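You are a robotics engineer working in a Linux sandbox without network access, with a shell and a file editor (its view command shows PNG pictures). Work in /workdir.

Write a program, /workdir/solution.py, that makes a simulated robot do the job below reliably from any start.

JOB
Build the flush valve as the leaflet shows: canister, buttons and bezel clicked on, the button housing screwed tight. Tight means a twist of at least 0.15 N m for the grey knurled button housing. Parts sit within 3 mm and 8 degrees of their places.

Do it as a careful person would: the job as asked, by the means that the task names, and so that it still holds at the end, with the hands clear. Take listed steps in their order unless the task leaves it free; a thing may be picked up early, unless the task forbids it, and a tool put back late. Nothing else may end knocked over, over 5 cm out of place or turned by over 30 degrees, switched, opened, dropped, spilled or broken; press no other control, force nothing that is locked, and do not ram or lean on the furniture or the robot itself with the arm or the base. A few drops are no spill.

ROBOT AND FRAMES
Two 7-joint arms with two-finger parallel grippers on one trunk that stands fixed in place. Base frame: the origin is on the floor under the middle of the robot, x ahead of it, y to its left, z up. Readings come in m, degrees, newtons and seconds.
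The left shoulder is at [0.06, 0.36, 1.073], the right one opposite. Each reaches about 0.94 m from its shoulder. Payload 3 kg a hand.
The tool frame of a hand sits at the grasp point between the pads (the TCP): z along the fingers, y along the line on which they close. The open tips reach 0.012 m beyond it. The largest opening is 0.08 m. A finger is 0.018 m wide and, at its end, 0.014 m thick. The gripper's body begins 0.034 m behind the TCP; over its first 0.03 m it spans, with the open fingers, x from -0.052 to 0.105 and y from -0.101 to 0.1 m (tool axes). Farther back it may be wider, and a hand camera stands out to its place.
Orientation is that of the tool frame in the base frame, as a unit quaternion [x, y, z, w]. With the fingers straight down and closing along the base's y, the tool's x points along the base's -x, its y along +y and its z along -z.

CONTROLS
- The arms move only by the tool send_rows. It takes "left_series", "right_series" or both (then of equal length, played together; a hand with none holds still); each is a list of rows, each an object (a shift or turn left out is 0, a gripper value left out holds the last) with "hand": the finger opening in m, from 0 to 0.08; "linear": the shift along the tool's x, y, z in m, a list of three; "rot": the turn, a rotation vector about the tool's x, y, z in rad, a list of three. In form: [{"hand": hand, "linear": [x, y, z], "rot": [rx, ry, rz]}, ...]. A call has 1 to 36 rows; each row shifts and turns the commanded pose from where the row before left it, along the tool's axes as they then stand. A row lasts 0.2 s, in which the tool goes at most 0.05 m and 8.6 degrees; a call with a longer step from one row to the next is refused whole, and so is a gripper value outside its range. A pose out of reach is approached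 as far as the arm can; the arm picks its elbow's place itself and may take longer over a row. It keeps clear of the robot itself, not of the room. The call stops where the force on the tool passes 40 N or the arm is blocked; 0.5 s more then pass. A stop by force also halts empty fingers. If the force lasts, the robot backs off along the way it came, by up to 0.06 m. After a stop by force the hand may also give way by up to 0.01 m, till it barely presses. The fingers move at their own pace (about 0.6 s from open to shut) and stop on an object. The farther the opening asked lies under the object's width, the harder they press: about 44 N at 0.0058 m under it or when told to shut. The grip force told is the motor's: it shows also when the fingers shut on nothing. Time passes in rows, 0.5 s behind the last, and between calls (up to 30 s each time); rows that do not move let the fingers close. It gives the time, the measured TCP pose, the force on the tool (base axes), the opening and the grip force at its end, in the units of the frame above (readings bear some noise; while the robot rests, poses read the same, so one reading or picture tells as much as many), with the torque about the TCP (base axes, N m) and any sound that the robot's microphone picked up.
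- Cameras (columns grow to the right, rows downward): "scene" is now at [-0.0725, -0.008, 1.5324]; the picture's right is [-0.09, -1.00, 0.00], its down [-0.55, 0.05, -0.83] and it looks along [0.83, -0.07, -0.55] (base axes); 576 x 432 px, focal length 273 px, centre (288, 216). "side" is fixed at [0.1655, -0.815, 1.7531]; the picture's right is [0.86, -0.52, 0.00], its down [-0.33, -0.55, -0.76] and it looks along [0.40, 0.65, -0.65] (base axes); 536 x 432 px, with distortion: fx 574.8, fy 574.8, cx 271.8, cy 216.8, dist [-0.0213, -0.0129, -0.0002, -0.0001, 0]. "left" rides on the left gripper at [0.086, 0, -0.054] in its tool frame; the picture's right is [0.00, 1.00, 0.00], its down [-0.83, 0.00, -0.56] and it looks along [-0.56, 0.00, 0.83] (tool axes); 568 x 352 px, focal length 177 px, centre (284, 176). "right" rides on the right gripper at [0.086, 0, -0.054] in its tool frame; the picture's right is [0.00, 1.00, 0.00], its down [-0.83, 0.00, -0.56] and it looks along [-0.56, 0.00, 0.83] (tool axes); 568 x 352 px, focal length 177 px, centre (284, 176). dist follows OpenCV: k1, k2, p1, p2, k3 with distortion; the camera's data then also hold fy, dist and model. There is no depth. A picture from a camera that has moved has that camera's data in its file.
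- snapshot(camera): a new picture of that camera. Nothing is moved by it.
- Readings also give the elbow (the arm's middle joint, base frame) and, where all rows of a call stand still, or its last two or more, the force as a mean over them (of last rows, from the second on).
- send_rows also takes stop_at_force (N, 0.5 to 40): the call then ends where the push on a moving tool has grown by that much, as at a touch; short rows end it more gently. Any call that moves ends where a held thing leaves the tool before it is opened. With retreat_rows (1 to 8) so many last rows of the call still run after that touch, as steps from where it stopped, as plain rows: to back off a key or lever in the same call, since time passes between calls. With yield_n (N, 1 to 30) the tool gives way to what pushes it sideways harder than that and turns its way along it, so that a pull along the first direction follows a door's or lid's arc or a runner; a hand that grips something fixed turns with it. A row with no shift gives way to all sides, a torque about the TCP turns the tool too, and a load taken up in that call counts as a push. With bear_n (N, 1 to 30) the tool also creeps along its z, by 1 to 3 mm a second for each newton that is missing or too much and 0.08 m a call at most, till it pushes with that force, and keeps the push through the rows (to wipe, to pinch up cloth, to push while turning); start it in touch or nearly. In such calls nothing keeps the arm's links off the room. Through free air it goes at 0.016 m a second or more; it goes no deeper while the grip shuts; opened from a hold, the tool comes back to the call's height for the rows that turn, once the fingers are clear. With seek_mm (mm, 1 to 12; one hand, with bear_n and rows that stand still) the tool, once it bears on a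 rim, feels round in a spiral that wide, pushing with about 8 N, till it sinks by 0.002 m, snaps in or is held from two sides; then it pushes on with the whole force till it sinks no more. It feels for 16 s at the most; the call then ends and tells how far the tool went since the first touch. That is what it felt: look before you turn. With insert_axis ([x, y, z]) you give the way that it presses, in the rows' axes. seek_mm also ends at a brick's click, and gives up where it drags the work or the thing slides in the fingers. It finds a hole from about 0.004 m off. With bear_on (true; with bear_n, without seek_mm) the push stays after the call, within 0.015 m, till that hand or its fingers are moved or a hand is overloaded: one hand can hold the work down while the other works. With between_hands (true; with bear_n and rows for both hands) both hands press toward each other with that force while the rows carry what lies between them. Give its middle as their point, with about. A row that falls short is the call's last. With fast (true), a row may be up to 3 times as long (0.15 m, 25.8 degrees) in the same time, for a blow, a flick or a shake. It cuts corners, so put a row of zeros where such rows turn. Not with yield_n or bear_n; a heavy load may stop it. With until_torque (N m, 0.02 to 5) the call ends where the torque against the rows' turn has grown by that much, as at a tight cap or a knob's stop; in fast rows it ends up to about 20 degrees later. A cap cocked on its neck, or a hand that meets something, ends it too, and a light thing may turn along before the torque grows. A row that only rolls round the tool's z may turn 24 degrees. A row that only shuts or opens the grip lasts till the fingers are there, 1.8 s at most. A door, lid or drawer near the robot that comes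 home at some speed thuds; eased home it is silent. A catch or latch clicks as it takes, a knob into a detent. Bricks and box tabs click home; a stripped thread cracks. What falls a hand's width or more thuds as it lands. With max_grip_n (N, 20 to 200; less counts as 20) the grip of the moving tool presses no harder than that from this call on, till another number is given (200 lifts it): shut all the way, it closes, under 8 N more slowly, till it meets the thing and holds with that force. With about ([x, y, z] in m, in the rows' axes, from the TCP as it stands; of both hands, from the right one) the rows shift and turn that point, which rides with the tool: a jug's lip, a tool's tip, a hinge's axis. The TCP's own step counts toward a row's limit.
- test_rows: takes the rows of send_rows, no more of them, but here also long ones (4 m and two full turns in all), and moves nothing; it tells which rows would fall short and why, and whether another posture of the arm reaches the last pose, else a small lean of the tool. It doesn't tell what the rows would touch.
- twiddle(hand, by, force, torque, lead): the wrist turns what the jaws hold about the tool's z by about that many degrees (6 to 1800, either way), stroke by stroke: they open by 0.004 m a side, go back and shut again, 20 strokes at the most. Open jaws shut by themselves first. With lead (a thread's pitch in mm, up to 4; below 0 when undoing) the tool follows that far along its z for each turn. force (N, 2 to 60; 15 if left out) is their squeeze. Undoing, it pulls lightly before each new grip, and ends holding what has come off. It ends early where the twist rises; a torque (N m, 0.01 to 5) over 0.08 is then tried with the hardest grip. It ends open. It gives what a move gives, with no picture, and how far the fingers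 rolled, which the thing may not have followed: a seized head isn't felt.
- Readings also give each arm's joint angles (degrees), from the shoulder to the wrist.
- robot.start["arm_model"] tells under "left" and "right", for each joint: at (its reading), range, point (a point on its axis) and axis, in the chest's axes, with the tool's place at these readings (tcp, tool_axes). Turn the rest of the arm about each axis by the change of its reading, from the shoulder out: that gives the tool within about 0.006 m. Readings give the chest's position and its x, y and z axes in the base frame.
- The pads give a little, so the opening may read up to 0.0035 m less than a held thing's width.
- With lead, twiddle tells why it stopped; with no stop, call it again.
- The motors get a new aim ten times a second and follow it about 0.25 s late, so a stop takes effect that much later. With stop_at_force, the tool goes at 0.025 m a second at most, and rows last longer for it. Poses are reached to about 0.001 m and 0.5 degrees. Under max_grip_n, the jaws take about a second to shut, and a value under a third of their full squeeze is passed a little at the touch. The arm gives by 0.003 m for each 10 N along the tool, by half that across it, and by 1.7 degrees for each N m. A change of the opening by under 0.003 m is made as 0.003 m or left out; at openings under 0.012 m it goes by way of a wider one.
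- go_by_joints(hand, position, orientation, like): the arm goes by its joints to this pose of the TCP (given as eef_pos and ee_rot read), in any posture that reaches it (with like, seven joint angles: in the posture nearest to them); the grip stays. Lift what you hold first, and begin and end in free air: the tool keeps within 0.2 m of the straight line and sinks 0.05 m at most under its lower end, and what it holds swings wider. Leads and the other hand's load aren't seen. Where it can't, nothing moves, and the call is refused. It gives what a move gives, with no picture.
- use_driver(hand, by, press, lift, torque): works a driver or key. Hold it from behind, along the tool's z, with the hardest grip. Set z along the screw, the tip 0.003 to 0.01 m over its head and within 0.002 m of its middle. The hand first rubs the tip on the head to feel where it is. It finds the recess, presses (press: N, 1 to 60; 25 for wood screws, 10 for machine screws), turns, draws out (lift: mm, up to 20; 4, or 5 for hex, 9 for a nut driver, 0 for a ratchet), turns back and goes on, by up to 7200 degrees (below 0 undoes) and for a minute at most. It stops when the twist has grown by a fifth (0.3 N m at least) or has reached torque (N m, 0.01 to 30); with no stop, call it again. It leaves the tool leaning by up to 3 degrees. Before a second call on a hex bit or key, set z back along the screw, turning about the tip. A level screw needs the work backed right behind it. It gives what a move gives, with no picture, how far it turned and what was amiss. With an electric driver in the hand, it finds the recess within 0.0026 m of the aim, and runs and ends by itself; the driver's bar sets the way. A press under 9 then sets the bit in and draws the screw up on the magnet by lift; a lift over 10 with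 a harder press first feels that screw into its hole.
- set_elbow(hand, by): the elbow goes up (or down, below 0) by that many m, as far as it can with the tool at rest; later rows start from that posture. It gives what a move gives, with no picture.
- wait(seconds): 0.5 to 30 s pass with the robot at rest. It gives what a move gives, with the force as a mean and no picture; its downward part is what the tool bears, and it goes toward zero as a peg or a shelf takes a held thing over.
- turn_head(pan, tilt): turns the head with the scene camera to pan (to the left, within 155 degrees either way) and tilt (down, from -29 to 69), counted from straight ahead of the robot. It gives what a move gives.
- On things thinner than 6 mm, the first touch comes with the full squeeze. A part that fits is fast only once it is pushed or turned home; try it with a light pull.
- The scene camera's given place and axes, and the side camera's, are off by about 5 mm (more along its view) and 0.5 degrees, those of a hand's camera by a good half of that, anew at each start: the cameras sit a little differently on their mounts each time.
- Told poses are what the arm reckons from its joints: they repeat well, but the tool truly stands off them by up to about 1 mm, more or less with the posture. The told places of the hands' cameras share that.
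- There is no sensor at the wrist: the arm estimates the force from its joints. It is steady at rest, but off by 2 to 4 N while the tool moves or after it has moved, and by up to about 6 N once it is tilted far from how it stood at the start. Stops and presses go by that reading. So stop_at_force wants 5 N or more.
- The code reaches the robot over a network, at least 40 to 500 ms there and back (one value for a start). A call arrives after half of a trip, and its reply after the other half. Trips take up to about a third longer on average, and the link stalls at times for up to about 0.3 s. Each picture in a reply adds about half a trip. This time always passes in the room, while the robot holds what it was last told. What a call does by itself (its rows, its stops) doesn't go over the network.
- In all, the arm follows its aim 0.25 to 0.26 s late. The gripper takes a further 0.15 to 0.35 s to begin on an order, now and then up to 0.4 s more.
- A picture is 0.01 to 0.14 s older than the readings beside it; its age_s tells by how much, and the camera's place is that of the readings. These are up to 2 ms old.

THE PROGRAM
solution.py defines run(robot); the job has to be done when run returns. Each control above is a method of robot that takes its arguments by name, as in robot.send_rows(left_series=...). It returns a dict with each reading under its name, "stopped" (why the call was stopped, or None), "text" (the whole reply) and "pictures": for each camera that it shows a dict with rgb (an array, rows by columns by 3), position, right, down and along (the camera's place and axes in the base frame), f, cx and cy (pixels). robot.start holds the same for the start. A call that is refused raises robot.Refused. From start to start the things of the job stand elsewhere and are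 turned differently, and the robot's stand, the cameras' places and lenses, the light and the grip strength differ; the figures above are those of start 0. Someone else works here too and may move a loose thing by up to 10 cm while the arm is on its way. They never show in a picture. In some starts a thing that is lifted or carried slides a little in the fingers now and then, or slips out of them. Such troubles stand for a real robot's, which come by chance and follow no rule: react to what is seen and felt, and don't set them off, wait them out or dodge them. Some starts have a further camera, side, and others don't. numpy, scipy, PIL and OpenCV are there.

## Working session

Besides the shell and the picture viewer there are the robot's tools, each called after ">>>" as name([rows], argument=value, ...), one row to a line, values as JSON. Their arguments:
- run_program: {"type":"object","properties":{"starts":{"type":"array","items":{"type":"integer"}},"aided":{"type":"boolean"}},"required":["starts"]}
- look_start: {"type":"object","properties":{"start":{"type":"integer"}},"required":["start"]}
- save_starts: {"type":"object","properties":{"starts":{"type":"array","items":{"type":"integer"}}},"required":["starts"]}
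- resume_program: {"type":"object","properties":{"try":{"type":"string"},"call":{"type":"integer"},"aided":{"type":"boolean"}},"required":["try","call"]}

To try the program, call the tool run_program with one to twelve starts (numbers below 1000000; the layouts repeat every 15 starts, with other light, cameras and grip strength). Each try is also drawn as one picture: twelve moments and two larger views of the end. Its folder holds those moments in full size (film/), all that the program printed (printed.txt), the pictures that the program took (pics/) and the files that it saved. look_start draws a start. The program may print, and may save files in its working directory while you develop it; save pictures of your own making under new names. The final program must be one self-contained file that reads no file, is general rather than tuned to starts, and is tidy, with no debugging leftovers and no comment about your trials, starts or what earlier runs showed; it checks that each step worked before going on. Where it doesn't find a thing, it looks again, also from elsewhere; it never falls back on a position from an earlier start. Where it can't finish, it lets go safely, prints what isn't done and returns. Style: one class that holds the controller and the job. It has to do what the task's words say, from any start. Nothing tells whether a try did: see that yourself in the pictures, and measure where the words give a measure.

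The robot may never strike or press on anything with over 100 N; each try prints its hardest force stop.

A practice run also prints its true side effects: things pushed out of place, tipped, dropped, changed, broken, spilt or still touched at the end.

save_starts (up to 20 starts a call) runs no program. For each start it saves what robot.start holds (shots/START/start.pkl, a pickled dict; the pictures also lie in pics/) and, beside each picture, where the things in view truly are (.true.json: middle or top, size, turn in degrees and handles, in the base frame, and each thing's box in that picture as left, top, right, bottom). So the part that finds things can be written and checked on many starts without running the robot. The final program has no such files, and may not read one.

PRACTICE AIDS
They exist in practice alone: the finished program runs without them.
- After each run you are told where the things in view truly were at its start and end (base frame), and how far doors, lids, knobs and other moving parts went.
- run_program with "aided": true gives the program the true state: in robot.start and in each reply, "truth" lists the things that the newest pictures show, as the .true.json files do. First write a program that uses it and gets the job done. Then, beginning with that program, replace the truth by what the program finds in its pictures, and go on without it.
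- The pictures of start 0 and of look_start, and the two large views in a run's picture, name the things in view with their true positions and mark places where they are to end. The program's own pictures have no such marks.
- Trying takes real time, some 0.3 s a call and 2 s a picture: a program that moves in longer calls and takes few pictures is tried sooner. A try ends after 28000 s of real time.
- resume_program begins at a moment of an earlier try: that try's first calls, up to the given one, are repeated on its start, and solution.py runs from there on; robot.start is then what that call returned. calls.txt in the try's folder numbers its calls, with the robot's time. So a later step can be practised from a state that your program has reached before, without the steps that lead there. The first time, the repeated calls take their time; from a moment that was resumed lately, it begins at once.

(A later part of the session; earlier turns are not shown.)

```bash
cd /workdir && cat src/a_head.py
```

```text
"""Builds the dual flush valve of the leaflet with two arms and their hand cameras."""
from collections import namedtuple
from contextlib import suppress
from functools import lru_cache
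from itertools import product
from types import SimpleNamespace

import cv2
import numpy as np
from scipy.spatial.transform import Rotation

MM = 0.001
TABLE = 0.74
UP = np.array([0.0, 0.0, 1.0])
HANDS = ('left', 'right')

# The robot. SENSE is the sign of the last joint's turn when the hand turns left.
SHOULDER = {'left': np.array([0.06, 0.36, 1.073]), 'right': np.array([0.06, -0.36, 1.073])}
SENSE = {'left': 1, 'right': -1}
UPPER_ARM, FOREARM, FOREARM_SKEW, WRIST_BACK, WRIST_SIDE = 0.3265, 0.3925, 0.211, 0.207, 0.088
FINGERS_DOWN = np.diag([-1.0, 1.0, -1.0])
CAMERA_PLACE = np.array([0.086, 0.0, -0.054])
CAMERA_AXES = Rotation.from_matrix([[0, -0.8274, -0.5616], [1, 0, 0], [0, -0.5616, 0.8274]]).as_matrix()

# Parts as upright cylinders in mm: x, y, radius (below 0: a bore), foot, top, and the edges
# that show well in a picture (t: top rim, b: bottom rim, s: the two sides).
SHAPES = {
    'seat': [(0, 0, 46.3, 0, 11.5, 't'), (0, 0, 31.2, 11, 35.3, 'ts'), (0, 0, 7.9, 35, 83, 'ts'),
             (0, 0, 6.1, 83, 84.8, 't'), (58, 0, 19, 0, 50.7, 'ts'), (58, 0, -15.6, 20, 50.7, 't')],
    'washer': [(0, 0, 23, 0, 6, 'tb'), (0, 0, -9, 0, 6, 't')],
    'tube': [(0, 0, 23.3, 0, 3.5, 'tb'), (0, 0, 11.3, 3.5, 104, 'ts'), (0, 0, -9, 0, 104, '')],
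    'float': [(0, 0, 22.5, 0, 31.5, 'tsb'), (0, 0, -12.4, 0, 31.5, 't')],
    'ring': [(0, 0, 18.8, 0, 9.5, 't'), (0, 0, -12.8, 0, 9.5, 't')],
    'canister': [(0, 0, 28.8, 0, 85, 'tsb'), (0, 0, 16.5, 85, 111.5, 'ts'), (0, 0, -12.3, 0, 111.5, 't')],
    'pipe': [(0, 0, 15, 0, 125, 'tsb'), (0, 0, -11.5, 0, 125, 't')],
    'brace': [(-29, 0, 22.6, 0, 10, 't'), (29, 0, 22.6, 0, 10, 't'), (-15, 0, 22.5, 0, 10, ''),
              (0, 0, 22.5, 0, 10, ''), (15, 0, 22.5, 0, 10, ''), (-29, 0, -16.9, 0, 10, 't'),
              (29, 0, -16.9, 0, 10, 't')],
    'housing': [(0, 0, 27.4, 0, 24, 'sb'), (0, 0, 24, 24, 40, 'ts'), (-9.5, 0, -6.8, 25, 40, 't'),
                (13.5, 0, -5.3, 25, 40, 't'), (0, 0, -17, 0, 11, '')],
    'green rod': [(0, 0, 4.7, 0, 30, 'ts')],
    'blue rod': [(0, 0, 6.2, 0, 30, 'ts')],
    'small button': [(0, 0, 8.0, 0, 17.3, 't'), (0, 0, 3, 17, 18, 't')],
    'large button': [(0, 0, 11.4, 0, 17.3, 't'), (0, 0, 4.5, 17, 18, 't')],
    'bezel': [(0, 0, 27.2, 0, 33, 't'), (-9.5, 0, -12.3, 0, 33, 't'), (13.5, 0, -9, 0, 33, 't'),
              (0, 0, -24.3, 0, 15.5, '')],
    'board': [(x, 0, 30, 0, 8, '') for x in range(-75, 76, 25)]
             + [(-70, 0, 6, 8, 28, ''), (-15, 0, 10, 8, 18, ''), (25, 0, 8, 8, 18, ''), (70, 0, 11, 8, 35, '')],
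}
CYLINDERS = {name: np.array([c[:5] for c in shape], float) * MM for name, shape in SHAPES.items()}

# Colours against the table's: the logs of red over green, of blue over green and of the brightness.
COLOURS = {
    'seat': (-0.07, 0.11, 0.1), 'washer': (1.43, -0.16, -1.3), 'tube': (-0.05, 0.11, -1.5),
    'float': (0.03, -1.36, -0.25), 'ring': (-0.07, 0.12, -0.1), 'canister': (-0.75, 0.85, -1.05),
    'pipe': (-0.06, 0.11, 0.1), 'brace': (0.59, -0.85, -0.55), 'housing': (-0.1, 0.19, 0.05),
    'green rod': (-0.85, -0.7, -1.2), 'blue rod': (-0.65, 0.85, -1.05), 'small button': (-0.09, 0.1, -0.1),
    'large button': (-0.08, 0.16, 0.0), 'bezel': (-0.08, 0.11, -0.3),
}
# The parts that come on the board: how far along it, and how high they stand (mm).
ON_BOARD = {'washer': (-70, 18), 'blue rod': (-15, 8), 'green rod': (25, 8), 'pipe': (70, 8)}
# How far the top end dips, in degrees, when a part lies on its side.
DIPS = {'tube': 6.8, 'housing': 11}
CELL = 0.002
# A lead to a lost thing: its score, where it points, and the poses that it gives.
Lead = namedtuple('Lead', 'score place poses')
LIKELY, SURE = 0.52, 0.66
HALF = {'left': np.array([0.75, 0.19, TABLE]), 'right': np.array([0.75, -0.19, TABLE])}

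# The steps of the leaflet, in mm, N and degrees. mate: the part that takes it; place: its foot on that
# part; entry: how far above that place it first meets something; width, grip: the pads' distance and
# least height on it; floor: how far the fingertips may go down; push: the force for threading it on;
# click: the force that clicks it home; symmetry: the turn after which it fits again (0: any).
Step = namedtuple('Step', 'mate place entry width grip floor push click symmetry')
STEPS = {
    'seat': Step(None, (0, 0, 0), 0, 16, 74, 36, 8, 0, 360),
    'washer': Step('seat', (0, 0, 36), 49, 46, 5, -10, 6, 0, 0),
    'tube': Step('seat', (0, 0, 42), 43, 22.6, 92, 0, 10, 0, 0),
    'float': Step('tube', (0, 0, 4), 100, 44.8, 25, 0, 8, 0, 0),
    'ring': Step('tube', (0, 0, 36), 68, 37.2, 0, 0, 7, 0, 0),
    'canister': Step('seat', (0, 0, 36), 110, 33, 102, 85, 12, 28, 0),
    'pipe': Step('seat', (58, 0, 22), 28, 30, 114, 0, 12, 0, 0),
    'brace': Step('canister', (29, 0, 85), 27, 45, 0, 0, 8, 0, 180),
    'housing': Step('canister', (0, 0, 101), 11, 48, 0, 23, 10, 0, 360),
    'green rod': Step('housing', (13.5, 0, 24), 16, 9.5, 29, 0, 8, 0, 0),
    'blue rod': Step('housing', (-9.5, 0, 24), 16, 12.5, 29, 0, 8, 0, 0),
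    'small button': Step('housing', (13.5, 0, 45), 9, 16.5, 0, 0, 11, 14, 0),
    'large button': Step('housing', (-9.5, 0, 45), 9, 24, 0, 0, 11, 14, 0),
    'bezel': Step('housing', (0, 0, 24.5), 38.5, 54.5, 24, 0, 9, 18, 360),
}
PLAY = 0.012
# The housing's thread: the turn until it seats and how far it sinks by that, the rise of the twist that counts
# as tight, and how far the hand turns on while the clamped brace is dragged round against the pipe.
THREAD_TURN, THREAD_LENGTH, TIGHT, BRACE_DRAG = 733, 0.006, 0.4, 13
NUDGES = [r * MM * np.array([np.cos(a), np.sin(a), 0]) for r, count in ((0, 1), (0.7, 4), (1.4, 6))
          for a in np.arange(count) * 2 * np.pi / count + r]


def pose(p, R=None):
    """The 4 x 4 matrix of a place and a turn."""
    T = np.eye(4)
    T[:3, 3] = p
    if R is not None:
        T[:3, :3] = R
    return T


def apply(T, points):
    return np.asarray(points) @ T[:3, :3].T + T[:3, 3]


def invert(T):
    return pose(-T[:3, :3].T @ T[:3, 3], T[:3, :3].T)


def shifted(T, by):
    return pose(T[:3, 3] + by, T[:3, :3])


def turn(rotvec):
    return Rotation.from_rotvec(rotvec).as_matrix()


def yawed(degrees):
    return turn(UP * np.radians(degrees))


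def yaw_of(T):
    return np.degrees(np.arctan2(T[1, 0], T[0, 0]))


def tilt_of(T):
    return np.degrees(np.arccos(np.clip(T[2, 2], -1, 1)))


def heading_along(T):
    """Where the top end of a lying part points."""
    return np.degrees(np.arctan2(T[1, 2], T[0, 2]))


def toppled(T):
    return tilt_of(T) > 45


def askew(T):
    return tilt_of(T) > 5


def leaning(name, T):
    return askew(T) and abs(abs(tilt_of(T) - 90) - DIPS.get(name, 0)) > 8


def spun(things, about, degrees):
    """The things' poses, turned about the upright through a point."""
    return {name: pose(about, yawed(degrees)) @ shifted(T, -about) for name, T in things.items()}


def difference(A, B):
    """How far two poses are apart, a radian counting as 0.1 m."""
    return np.linalg.norm((A - B)[:3, 3]) + 0.1 * Rotation.from_matrix(A[:3, :3] @ B[:3, :3].T).magnitude()


def wrap(degrees, period=360):
    return (degrees + period / 2) % period - period / 2


def hand_axes(heading, pitch=0.0):
    """Fingers down, the camera looking along the heading, the tips leaning that way by pitch."""
    return yawed(heading) @ turn([0, -np.radians(pitch), 0]) @ FINGERS_DOWN


def bearing(hand, p):
    return np.degrees(np.arctan2(p[1] - SHOULDER[hand][1], p[0] - SHOULDER[hand][0]))


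def lean_of(T):
    """The least turn that takes the fingers from straight down to where they point, as a rotation vector."""
    axis = np.cross(T[:3, 2], UP)
    return axis / (np.linalg.norm(axis) + 1e-9) * np.radians(180 - tilt_of(T))


def wrist_roll(hand, T):
    """About what the last joint would read at this tool pose without the lean."""
    across = turn(-lean_of(T)) @ T[:3, 1]
    return wrap(SENSE[hand] * (np.degrees(np.arctan2(-across[0], across[1])) - bearing(hand, T[:3, 3])) + 45) - 45


def heading_of(hand, T):
    """The hand's heading, counted the way round that the last joint permits."""
    return bearing(hand, T[:3, 3]) + SENSE[hand] * wrist_roll(hand, T)


def upright(hand, p, heading, symmetry=360):
    """The tool pose at p with the fingers down, as near to that heading as the last joint permits."""
    roll = wrap(wrist_roll(hand, pose(p, hand_axes(heading))) + 45, symmetry) - 45
    return pose(p, hand_axes(bearing(hand, p) + SENSE[hand] * np.clip(roll, -190, 100)))


def nearest_hand(p):
    """The left hand if it reaches p with ease, else the nearer one."""
    return min(HANDS, key=lambda hand: max(np.linalg.norm((p - SHOULDER[hand])[:2]), 0.77))


def posture(hand, T):
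    """With the elbow up: how far the arm could still stretch, the wrist's place and its three joint angles."""
    fingers = T[:3, 2]
    flange = T[:3, 3] - WRIST_BACK * fingers
    forearm = flange - SHOULDER[hand]
    for _ in range(3):
        side = forearm - (forearm @ fingers) * fingers
        side /= np.linalg.norm(side) + 1e-9
        wrist = flange - WRIST_SIDE * side
        span = np.linalg.norm(wrist - SHOULDER[hand])
        bend = np.arccos(min((FOREARM ** 2 + span ** 2 - UPPER_ARM ** 2) / (2 * FOREARM * span), 1))
        dip = np.arcsin((SHOULDER[hand] - wrist)[2] / span) + bend + FOREARM_SKEW
        out, across, _ = yawed(bearing(hand, wrist)).T
        forearm = np.cos(dip) * out - np.sin(dip) * UP
    hinge = np.cross(side, fingers)
    angles = np.degrees([np.arctan2(np.cross(across, hinge) @ forearm, across @ hinge), np.arccos(forearm @ fingers),
                         SENSE[hand] * np.arctan2(np.cross(T[:3, 1], hinge) @ fingers, T[:3, 1] @ hinge)])
    return SimpleNamespace(spare=UPPER_ARM + FOREARM - span, wrist=wrist, twist=abs(angles[0]), bend=angles[1],
                           roll=wrap(angles[2] + 45) - 45)


def spare_reach(hand, T):
    return posture(hand, T).spare


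def within_reach(hand, T):
    """The pose, drawn toward the shoulder if the arm would be stretched out there."""
    arm = posture(hand, T)
    inward = (SHOULDER[hand] - arm.wrist) * [1, 1, 0]
    return shifted(T, inward / np.linalg.norm(inward) * max(0.005 - arm.spare, 0))


def grid(xs, ys, zs):
    return np.stack(np.meshgrid(xs, ys, zs), -1).reshape(-1, 3)


def table_cells(middle, depth, width):
    """A map of points on the table, reaching that far from the middle along x and y."""
    xs, ys = middle[0] + np.arange(-depth, depth, CELL), middle[1] + np.arange(-width, width, CELL)
    return grid(xs, ys, [TABLE]).reshape(len(ys), len(xs), 3)


def gripper_points(opening):
    """Points on the fingers, the body and the camera, in the tool frame."""
    finger = np.vstack([grid([-9, -3, 3, 9], [0, 7, 14], [12, 3, -6]),
                        grid([-10.5, 0, 10.5], [2, 11, 20], [-15]),
                        grid([-10.5, 0, 10.5], [2, 14, 26], [-26])]) * MM + [0, opening / 2, 0]
    body = np.vstack([grid(np.linspace(-52, 36, 9), np.linspace(-101, 101, 19), [-34]),
                      grid([-52, 36], np.linspace(-101, 101, 11), [-55, -80, -105]),
                      grid(np.linspace(47, 105, 6), np.linspace(-30, 30, 6), [-34]),
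                      grid([105], np.linspace(-30, 30, 5), [-50, -65, -80]),
                      grid([-60, 60], [-45, 0, 45], [-130, -170, -210])]) * MM
    return np.vstack([finger, finger * [1, -1, 1], body])


def inside_gripper(points, opening):
    x, y, z = np.abs(points[..., 0]), np.abs(points[..., 1]) - opening / 2, points[..., 2]
    finger = (x < 0.0115) & (z < 0.0135) & (y > -0.002) & (y < 0.016 + 0.3 * (0.012 - z))
    return finger | ((z < -0.032) & (x < 0.03))


def middle_of(name, T):
    return apply(T, UP * height_of(name) / 2)


def lowest(name, T):
    return apply(T, hull_points(name))[:, 2].min()


def lying_pose(name, p, heading):
    """A part that lies on its side with its middle over p, its top end pointing along the heading."""
    R = yawed(heading) @ turn([0, np.radians(90 + DIPS.get(name, 0)), 0])
    return pose(p - R[:, 2] * [1, 1, 0] * height_of(name) / 2 - UP * lowest(name, pose(np.zeros(3), R)), R)


def jolted(name, T, dice):
    """The pose shifted and turned about the part's foot or middle by chance, and brought down again."""
    shift, *swing = dice.choice([(2, 4, 4), (4, 10, 10), (6, 25, 25), (3, 0, 15), (3, 0, 90)])
    pivot = apply(T, UP * height_of(name) * dice.choice([0, 0.5, 0.5]))
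    jolt = pose(pivot + dice.normal(0, shift * MM, 3), turn(dice.normal(0, np.radians(swing)[[0, 0, 1]])))
    moved = jolt @ shifted(T, -pivot)
    return shifted(moved, UP * (dice.choice([max(lowest(name, T), TABLE), TABLE]) - lowest(name, moved)))


def apart(name, T, things):
    """Whether a part could be there without overlapping any of the things."""
    p = middle_of(name, T)[:2]
    return all(np.linalg.norm(middle_of(other, W)[:2] - p) > 0.8 * (CYLINDERS[name][0, 2] + CYLINDERS[other][0, 2])
               and np.linalg.norm(apply(W, CYLINDERS[other][:, :3] * [1, 1, 0])[:, :2] - p, axis=1).min() > 0.015
               for other, W in things.items() if other not in (name, 'board'))


def touches(name, points, margin):
    """Whether any of the points, given in the part's frame, comes within the margin of its outside."""
    return any(np.any((np.hypot(points[:, 0] - x, points[:, 1] - y) < r + margin)
                      & (points[:, 2] > foot - margin) & (points[:, 2] < top + margin))
               for x, y, r, foot, top in CYLINDERS[name])


def inside_part(name, points):
    """Which points, given in the part's frame, lie in its material."""
    solid = np.zeros(points.shape[:-1], bool)
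    for x, y, r, foot, top in CYLINDERS[name]:
        within = (points[..., 0] - x) ** 2 + (points[..., 1] - y) ** 2 < (r - 0.15 * MM) ** 2
        slack = 0.05 * MM if r < 0 else -0.05 * MM
        within &= (points[..., 2] > foot - abs(slack)) & (points[..., 2] < top + slack)
        solid = solid | within if r > 0 else solid & ~within
    return solid


def height_of(name):
    return CYLINDERS[name][:, 4].max()


def radius_of(name):
    c = CYLINDERS[name]
    return (np.hypot(c[:, 0], c[:, 1]) + c[:, 2]).max()


@lru_cache
def hull_points(name):
    """Points on the rims of a part, in its frame."""
    a = np.radians(np.arange(0, 360, 30))
    return np.vstack([np.c_[x + r * np.cos(a), y + r * np.sin(a), np.full(12, z)]
                      for x, y, r, foot, top in CYLINDERS[name] if r > 0 for z in (foot, top)])


@lru_cache
def core_points(name):
    """Points spread through the upper half of a part's material, in its frame."""
    across = np.linspace(-1, 1, 25) * radius_of(name)
    points = grid(across, across, np.linspace(0.5, 0.95, 4) * height_of(name))
    points = points[inside_part(name, points)]
    return points[np.linspace(0, len(points) - 1, 80).astype(int)]


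def outline(name, eye, every):
    """Points and tangents of a part's clear edges, or of every edge, as seen from eye, all in the part's frame."""
    points, tangents, outside = [], [], []
    for (x, y, r, foot, top), (*_, edges) in zip(CYLINDERS[name], SHAPES[name]):
        edges = 'tb' + 's' * int(r > 0) if every else edges
        count = int(np.clip(abs(r) / MM * 3.5, 20, 64))
        a = (np.arange(count) + 0.3) * 2 * np.pi / count
        rings = [(a, np.full(count, z), dz) for z, dz, e in ((foot, 1, 'b'), (top, -1, 't')) if e in edges]
        away = np.hypot(eye[0] - x, eye[1] - y)
        if 's' in edges and away > 1.05 * r:
            z = np.linspace(foot, top, int(np.clip((top - foot) / MM / 2, 8, 30)) + 2)[1:-1]
            toward = np.arctan2(eye[1] - y, eye[0] - x)
            rings += [(np.full(len(z), toward + side * np.arccos(r / away)), z, 0) for side in (-1, 1)]
        for a, z, dz in rings:
            radial = np.c_[np.cos(a), np.sin(a), 0 * a]
            points.append(np.c_[x + 0 * z, y + 0 * z, z] + abs(r) * radial)
            tangents.append(np.cross(UP, radial) if dz else np.tile(UP, (len(z), 1)))
            outside.append(points[-1] + (np.sign(r) * radial + dz * UP) * 0.3 * MM)
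    real = ~inside_part(name, np.vstack(outside))
    return np.vstack(points)[real], np.vstack(tangents)[real]


def edge_offsets(image, pixels, normals, window):
    """How far along each normal the best edge within the window lies, and its contrast."""
    s = np.arange(-window - 1, window + 1.01, 0.25)
    along = normals[:, ::-1] * [1, -1]
    profile = 0
    for side in (-1, 0, 1):
        at = (pixels[:, None] + normals[:, None] * s[:, None] + side * along[:, None]).astype(np.float32)
        profile = profile + cv2.remap(image, at[..., 0], at[..., 1], cv2.INTER_CUBIC) / 3
    slope, s = np.linalg.norm(profile[:, 4:] - profile[:, :-4], axis=2), s[2:-2]
    peaks = slope[:, 1:-1] * ((slope[:, 1:-1] >= slope[:, :-2]) & (slope[:, 1:-1] > slope[:, 2:]))
    i = np.arange(len(pixels))
    j = (np.sqrt(peaks) * np.exp(-(s[1:-1] / window) ** 2)).argmax(1) + 1
    a, b, c = slope[i, j - 1], slope[i, j], slope[i, j + 1]
    return s[j] + np.clip(0.125 * (a - c) / np.minimum(a - 2 * b + c, -1e-6), -0.25, 0.25), peaks[i, j - 1]


def edge_strength(image):
    """Near 1 on a clear edge and near 0 on a plain surface."""
    slope = sum(cv2.Sobel(image, -1, *order) ** 2 for order in ((1, 0), (0, 1))).sum(2) / 64
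    return slope / (slope + 36)


def ring_support(field, radius):
    """For each cell of an edge field: how well edges follow a circle round it, and how much of that is seen."""
    cells = int(radius / CELL) + 3
    x, y = np.meshgrid(*[np.arange(-cells, cells + 1)] * 2)
    ring = np.exp(-(np.hypot(x, y) - radius / CELL) ** 2)
    angle = 2 * np.arctan2(y, x)
    cosine, sine, seen = (cv2.filter2D(layer, -1, np.float32(ring * wave / ring.sum()))
                          for layer, wave in zip(field, (np.cos(angle), np.sin(angle), 1)))
    return cosine + sine, seen


def side_view(name, heading):
    """A filter for the outline of a lying part from above: positive on its ends, negative on its sides."""
    cells = int(np.hypot(height_of(name) / 2, radius_of(name)) / CELL) + 4
    x, y = np.meshgrid(*[np.arange(-cells, cells + 1) * CELL] * 2)
    along, across = np.moveaxis(np.stack([x, y], -1) @ yawed(heading)[:2, :2], -1, 0)
    along, across, lines = along + height_of(name) / 2, np.abs(across), 0
    for _, _, r, foot, top in CYLINDERS[name][CYLINDERS[name][:, 2] > 0]:
        lines = lines - np.exp(-((across - 1.06 * r) / (CELL + 0.05 * r)) ** 2) * ((along > foot) & (along < top))
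        lines = lines + sum(np.exp(-((along - end) / (CELL + 0.1 * r)) ** 2) for end in (foot, top)) * (across < r) / 2
    return np.float32(lines / np.abs(lines).sum())


def peaks_of(scores, count):
    """The best local peaks in a stack of score maps, as (score, layer, row, column)."""
    best = cv2.GaussianBlur(scores.max(0), (0, 0), 1)
    cells = np.argwhere((best == cv2.dilate(best, np.ones((7, 7)))) & (best > 0.1))
    return sorted(((best[i, j], scores[:, i, j].argmax(), i, j) for i, j in cells), reverse=True)[:count]
```

```bash
cd /workdir && cat src/b_robot.py
```

```text
class Trouble(Exception):
    """A step did not work."""


class ValveBuilder:
    def __init__(self, robot):
        self.robot = robot
        self.reading = dict(robot.start)
        self.snaps = self.pops = 0
        self.aim = {hand: self.read_pose(hand) for hand in HANDS}
        self.offset = {hand: np.zeros(3) for hand in HANDS}
        self.mount = {hand: pose(CAMERA_PLACE, CAMERA_AXES) for hand in HANDS}
        self.held = {hand: None for hand in HANDS}
        self.world = {}
        self.leaflet = None
        self.built = []
        self.lost = {}
        self.home = None
        self.turned = 0.0
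        self.drag = BRACE_DRAG
        self.attempt = 0
        self.dice = np.random.default_rng(0)

    # ------------------------------------------------------------------ moving

    def call(self, control, **arguments):
        """Uses a control, counts the clicks that are heard, and notices when a part leaves the fingers."""
        try:
            reply = getattr(self.robot, control)(**arguments)
        except self.robot.Refused as refusal:
            raise Trouble(f'{control} was refused: {refusal}') from None
        self.reading.update(reply)
        self.note(control, arguments, reply)
        heard = reply.get('heard') or ''
        self.snaps, self.pops = self.snaps + heard.count('snap'), self.pops + heard.count('pop')
        for hand, held in self.held.items():
            if held and (self.opening(hand) < held.width - 0.006 or 'left the tool' in (reply['stopped'] or '')):
                self.aim[hand], self.held[hand] = self.read_pose(hand), None
                self.world[held.name] = self.tool(hand) @ held.pose
                raise self.missing(held.name, f'the {held.name} slipped out of the fingers')
        return reply

    def missing(self, name, why):
        """Notes that a part has to be looked for, and gives the trouble to raise."""
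        if name in self.built:
            self.lost['seat'] = self.world['seat'][:3, 3]
        else:
            self.lost[name] = middle_of(name, self.world.pop(name))
        return Trouble(why)

    def read_pose(self, hand):
        R = Rotation.from_quat(self.reading[hand + '_ee_rot']).as_matrix()
        return pose(self.reading[hand + '_eef_pos'], R)

    def tool(self, hand):
        """The measured tool pose, in the frame that this hand's camera reports in."""
        return shifted(self.read_pose(hand), self.offset[hand])

    def opening(self, hand):
        return self.reading[hand + '_gripper_width']

    def push(self, hand):
        """The upward force on the tool."""
        return self.reading[hand + '_contact_force'][2]

    def path(self, hand, start, goal, step):
        """Evenly spaced poses from start to goal, the wrist going round the way that it can."""
        first, last = heading_of(hand, start), heading_of(hand, goal)
        lean, swing, shift = lean_of(start), lean_of(goal) - lean_of(start), goal[:3, 3] - start[:3, 3]
        angle = abs(last - first) + np.degrees(np.linalg.norm(swing))
        count = int(max(1, np.ceil(np.linalg.norm(shift) / step), np.ceil(angle / 8)))
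        return [pose(start[:3, 3] + s * shift, turn(lean + s * swing) @ hand_axes(first + s * (last - first)))
                for s in np.arange(1, count + 1) / count]

    def move(self, hand, *goals, step=0.04, opening=None, rest=1, **options):
        """Takes the tool through the goals on straight lines. Returns why it stopped, or None."""
        poses = [self.aim[hand]]
        for goal in goals:
            poses += self.path(hand, poses[-1], shifted(goal, -self.offset[hand]), step)
            poses += poses[-1:]
        poses = poses[:-1] + poses[-1:] * rest
        poses[1:] = [within_reach(hand, T) for T in poses[1:]]
        rows = []
        for before, after in zip(poses, poses[1:]):
            change = invert(before) @ after
            rows.append({'linear': change[:3, 3].tolist(),
                         'rot': Rotation.from_matrix(change[:3, :3]).as_rotvec().tolist()})
        if opening is not None:
            rows[0]['hand'] = float(opening)
        for first in range(0, len(rows), 36):
            stopped = self.call('send_rows', **{hand + '_series': rows[first:first + 36]}, **options)['stopped']
            if stopped:
                self.aim[hand] = self.read_pose(hand)
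                return stopped
        miss = invert(poses[-1]) @ self.read_pose(hand)
        shift, swing = miss[:3, 3], Rotation.from_matrix(miss[:3, :3]).as_rotvec()
        size = np.linalg.norm(shift) + 0.1 * np.linalg.norm(swing)
        trust = 0.5 if size < 0.0015 else 1.0
        self.aim[hand] = poses[-1] @ pose(trust * shift, turn(trust * swing))
        return 'it fell short' if size > 0.012 else None

    def go(self, hand, *goals, **options):
        """A move through free air."""
        stopped = self.move(hand, *goals, **options)
        if stopped:
            raise Trouble(f'the {hand} arm stopped: {stopped}')

    def aimed(self, hand):
        return shifted(self.aim[hand], self.offset[hand])

    def set_fingers(self, hand, opening, **options):
        self.call('send_rows', **{hand + '_series': [{'hand': float(np.clip(opening, 0, 0.08))}, {}, {}]}, **options)

    def clearance(self, points, skip=()):
        """The least gap between these points and the known things, each as a column on the table."""
        gap = 1.0
        for name, T in self.world.items():
            if name in skip or np.linalg.norm(points[:, :2] - T[:2, 3], axis=1).min() > 0.15:
                continue
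            for x, y, r, foot, top in CYLINDERS[name]:
                if r > 0:
                    ends = apply(T, [[x, y, foot], [x, y, top]])
                    for end in np.linspace(*ends, 8) + UP * r if askew(T) else ends[1:]:
                        side = np.linalg.norm(points[:, :2] - end[:2], axis=1) - r
                        over = points[:, 2] - end[2]
                        outside = np.hypot(np.maximum(side, 0), np.maximum(over, 0))
                        gap = min(gap, np.where(outside > 0, outside, np.maximum(side, over)).min())
        return min(gap, self.leaflet_gap(points))

    def leaflet_gap(self, points):
        """The least gap between these points and the leaflet, which leans back on its stand."""
        if self.leaflet is None:
            return 1.0
        x, y, z = apply(invert(self.leaflet), points).T
        return np.maximum.reduce([np.abs(y) - 0.213, 0.342 * z - 0.94 * x, z - 0.265]).min() - 0.005

    def bulk(self, hand, opening=None):
        """Points of the gripper and of what it holds, in the tool frame."""
        points = gripper_points(self.opening(hand) if opening is None else opening)
        held = self.held[hand]
        return np.vstack([points, apply(held.pose, hull_points(held.name))]) if held else points

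    def travel(self, hand, goal, opening=None, rest=1):
        """Goes to the goal by way of a height that clears everything between."""
        start = self.aimed(hand)
        points = self.bulk(hand) if opening is None else np.vstack([self.bulk(hand), self.bulk(hand, opening)])

        def room(T):
            return min(self.clearance(apply(T, points)), apply(T, points)[:, 2].min() - TABLE + 0.004)

        def free(a, b, margin):
            return all(room(T) > margin for T in self.path(hand, a, b, 0.015))

        ends, step = min(room(start), room(goal)), 0.02 if self.held[hand] else 0.04
        if ends > 0.004 and free(start, goal, min(0.015, ends - 0.001)):
            return self.go(hand, goal, step=step, opening=opening, rest=rest)
        for z in np.arange(max(start[2, 3], goal[2, 3]), 1.15, 0.015):
            over = [shifted(T, UP * (z - T[2, 3])) for T in (start, goal)]
            if free(*over, 0.015):
                return self.go(hand, *over, goal, step=step, opening=opening, rest=rest)
        raise Trouble(f'no free way for the {hand} arm')

    def park(self, hand):
        p = SHOULDER[hand] + [0.48, 0.06 * SENSE[hand], -0.08]
        if np.linalg.norm(self.aimed(hand)[:3, 3] - p) > 0.01:
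            self.travel(hand, pose(p, hand_axes(bearing(hand, p))), rest=0)

    # ------------------------------------------------------------------ seeing

    def snap(self, hand):
        picture = self.call('snapshot', camera=hand)['pictures'][hand]
        axes = Rotation.from_matrix(np.array([picture[k] for k in ('right', 'down', 'along')]).T).as_matrix()
        tool = pose(picture['position'], axes) @ invert(pose(CAMERA_PLACE, CAMERA_AXES))
        self.offset[hand] += 0.6 * (tool[:3, 3] - self.tool(hand)[:3, 3])
        view = SimpleNamespace(hand=hand, tool=tool, f=picture['f'],
                               centre=np.array([picture['cx'], picture['cy']]) - 0.5,
                               image=cv2.GaussianBlur(picture['rgb'].astype(np.float32), (0, 0), 0.6))
        view.strength, view.depth = edge_strength(view.image), self.gripper_depth(view, self.opening(hand))
        return view

    def gripper_depth(self, view, opening):
        """For each pixel, how far the camera can see before the gripper is in the way."""
        rows, columns = view.image.shape[:2]
        rays = grid(np.arange(2, columns, 4), np.arange(2, rows, 4), [view.f]) - [*view.centre, 0]
        depths = np.arange(0.02, 0.14, 0.002)
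        hits = np.array([inside_gripper(apply(self.mount[view.hand], rays * d / view.f), opening) for d in depths]).T
        depth = np.where(hits.any(1), depths[hits.argmax(1)], 9).reshape(len(range(2, rows, 4)), -1)
        return cv2.erode(cv2.resize(np.float32(depth), (columns, rows), interpolation=cv2.INTER_NEAREST), None)

    def camera(self, view):
        return view.tool @ self.mount[view.hand]

    def project(self, view, points):
        q = apply(invert(self.camera(view)), points)
        return q[..., :2] / np.maximum(q[..., 2:], 1e-3) * view.f + view.centre

    def in_picture(self, view, points):
        """Which points are in the picture and not behind the gripper."""
        pixels = self.project(view, points)
        size = np.array(view.depth.shape[::-1])
        at = np.clip(pixels, 0, size - 1).round().astype(int)
        camera = self.camera(view)
        return (np.all((pixels > 4) & (pixels < size - 5), axis=-1)
                & ((points - camera[:3, 3]) @ camera[:3, 2] < view.depth[at[..., 1], at[..., 0]]))

    def in_sight(self, view, points, things):
        """Which points are in the picture with none of the things before them."""
        seen = self.in_picture(view, points)
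        rays = self.camera(view)[:3, 3] - points
        length = np.linalg.norm(rays, axis=1, keepdims=True)
        steps = np.r_[np.arange(0.7, 8, 0.9), np.arange(8, 40, 2), np.arange(40, 200, 4)] * MM
        trail = points[:, None] + np.minimum(steps / length, 1)[..., None] * rays[:, None]
        for name, T in things.items():
            middle = middle_of(name, T) - points
            along = np.clip((middle * rays).sum(1, keepdims=True) / length ** 2, 0, 1)
            near = seen & (np.linalg.norm(middle - along * rays, axis=1) < radius_of(name) + height_of(name) / 2)
            if near.any():
                seen[near] = ~inside_part(name, apply(invert(T), trail[near])).any(1)
        return seen

    def things_in(self, view):
        held = self.held[view.hand]
        return {**self.world, held.name: view.tool @ held.pose} if held else dict(self.world)

    def edges_of(self, view, name, placed, in_hand=False):
        """The points and tangents of a placed part's edges that this view shows, in the part's frame."""
        T = placed[name]
        points, tangents = outline(name, apply(invert(T), self.camera(view)[:3, 3]), in_hand or askew(T))
        seen = self.in_sight(view, apply(T, points), {**self.things_in(view), **placed})
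        return points[seen], tangents[seen]

    def match(self, view, T, edges, window):
        """For each edge point: its place, its miss in pixels, the contrast, and pixels per m of shift."""
        points = apply(T, edges[0])
        pixels = self.project(view, points)
        tangents = self.project(view, apply(T, edges[0] + 1e-4 * edges[1])) - pixels
        normals = tangents[:, ::-1] * [1, -1] / (np.linalg.norm(tangents, axis=1, keepdims=True) + 1e-9)
        miss, contrast = edge_offsets(view.image, pixels, normals, window)
        camera = self.camera(view)
        depth = (points - camera[:3, 3]) @ camera[:3, 2]
        slope = np.c_[normals * view.f, -(normals * (pixels - view.centre)).sum(1)] / depth[:, None]
        return points, miss, contrast, slope @ camera[:3, :3].T

    @staticmethod
    def weights(miss, contrast, window):
        return np.clip((contrast - 3) / 15, 0, 1) / (1 + (miss / max(0.35, window / 4)) ** 2) ** 2

    def fit(self, things, views, spread, windows=(5, 3, 2, 1.5, 1.5), in_hand=False):
        """Moves the things as one onto their edges in the views; in_hand: poses are in the tool frame.

        spread: how far off they may be along (mm) and about (degrees) the frame's x, y, z.
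        Returns their new poses and the share of their edges that were found there."""
        prior = np.diag(1 / (np.array(spread, float) * np.repeat([MM, np.pi / 180], 3) + 1e-7) ** 2)
        frames = [view.tool if in_hand else np.eye(4) for view in views]
        pivot = np.mean([middle_of(name, T) for name, T in things.items()], axis=0)
        motion, moved, edges, found, total = np.zeros(6), things, {}, 0, 0
        for round_, window in enumerate(windows):
            normal, pull, found, total = prior.copy(), -prior @ motion, 0, 0
            for k, (view, frame) in enumerate(zip(views, frames)):
                placed = {name: frame @ T for name, T in moved.items()}
                for name, T in placed.items():
                    if round_ % 2 == 0:
                        edges[k, name] = self.edges_of(view, name, placed, in_hand)
                    if len(edges[k, name][0]):
                        points, miss, contrast, slope = self.match(view, T, edges[k, name], window)
                        lever = np.cross(points - apply(frame, pivot + motion[:3]), slope)
                        jacobian = np.c_[slope @ frame[:3, :3], lever @ frame[:3, :3]]
                        weighted = jacobian.T * self.weights(miss, contrast, window)
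                        normal, pull = normal + weighted @ jacobian, pull + weighted @ miss
                        found += ((np.abs(miss) < 0.7) & (contrast > 5)).sum()
                        total += len(miss)
            motion += np.linalg.solve(normal, pull)
            change = pose(pivot + motion[:3], turn(motion[3:])) @ pose(-pivot)
            moved = {name: change @ T for name, T in things.items()}
        return moved, found / max(total, 20)

    def calibrate(self, hand, views, names, windows=(4, 3, 2, 1.5, 1.5)):
        """Refines the camera's mount together with the places of the named parts."""
        count = 6 + 3 * len(names)
        prior = np.diag(1 / np.r_[[5 * MM] * 3, [0.008] * 3, [3 * MM, 3 * MM, 0.05] * len(names)] ** 2)
        for window in windows:
            normal, pull = prior.copy(), np.zeros(count)
            for k, name in enumerate(names):
                T = self.world[name]
                for view in views:
                    edge = self.edges_of(view, name, {name: T})
                    if len(edge[0]):
                        points, miss, contrast, slope = self.match(view, T, edge, window)
                        jacobian = np.zeros((len(miss), count))
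                        jacobian[:, :3] = -slope @ view.tool[:3, :3]
                        jacobian[:, 3:6] = -np.cross(points - self.camera(view)[:3, 3], slope) @ view.tool[:3, :3]
                        jacobian[:, 6 + 3 * k:9 + 3 * k] = np.c_[slope[:, :2], np.cross(points - T[:3, 3], slope)[:, 2]]
                        weighted = jacobian.T * self.weights(miss, contrast, window)
                        normal, pull = normal + weighted @ jacobian, pull + weighted @ miss
            change = np.linalg.solve(normal, pull)
            mount = self.mount[hand]
            self.mount[hand] = pose(mount[:3, 3] + change[:3], turn(change[3:6]) @ mount[:3, :3])
            for name, (dx, dy, angle) in zip(names, change[6:].reshape(-1, 3)):
                T = self.world[name]
                self.world[name] = pose(T[:3, 3] + [dx, dy, 0], turn(UP * angle) @ T[:3, :3])
```

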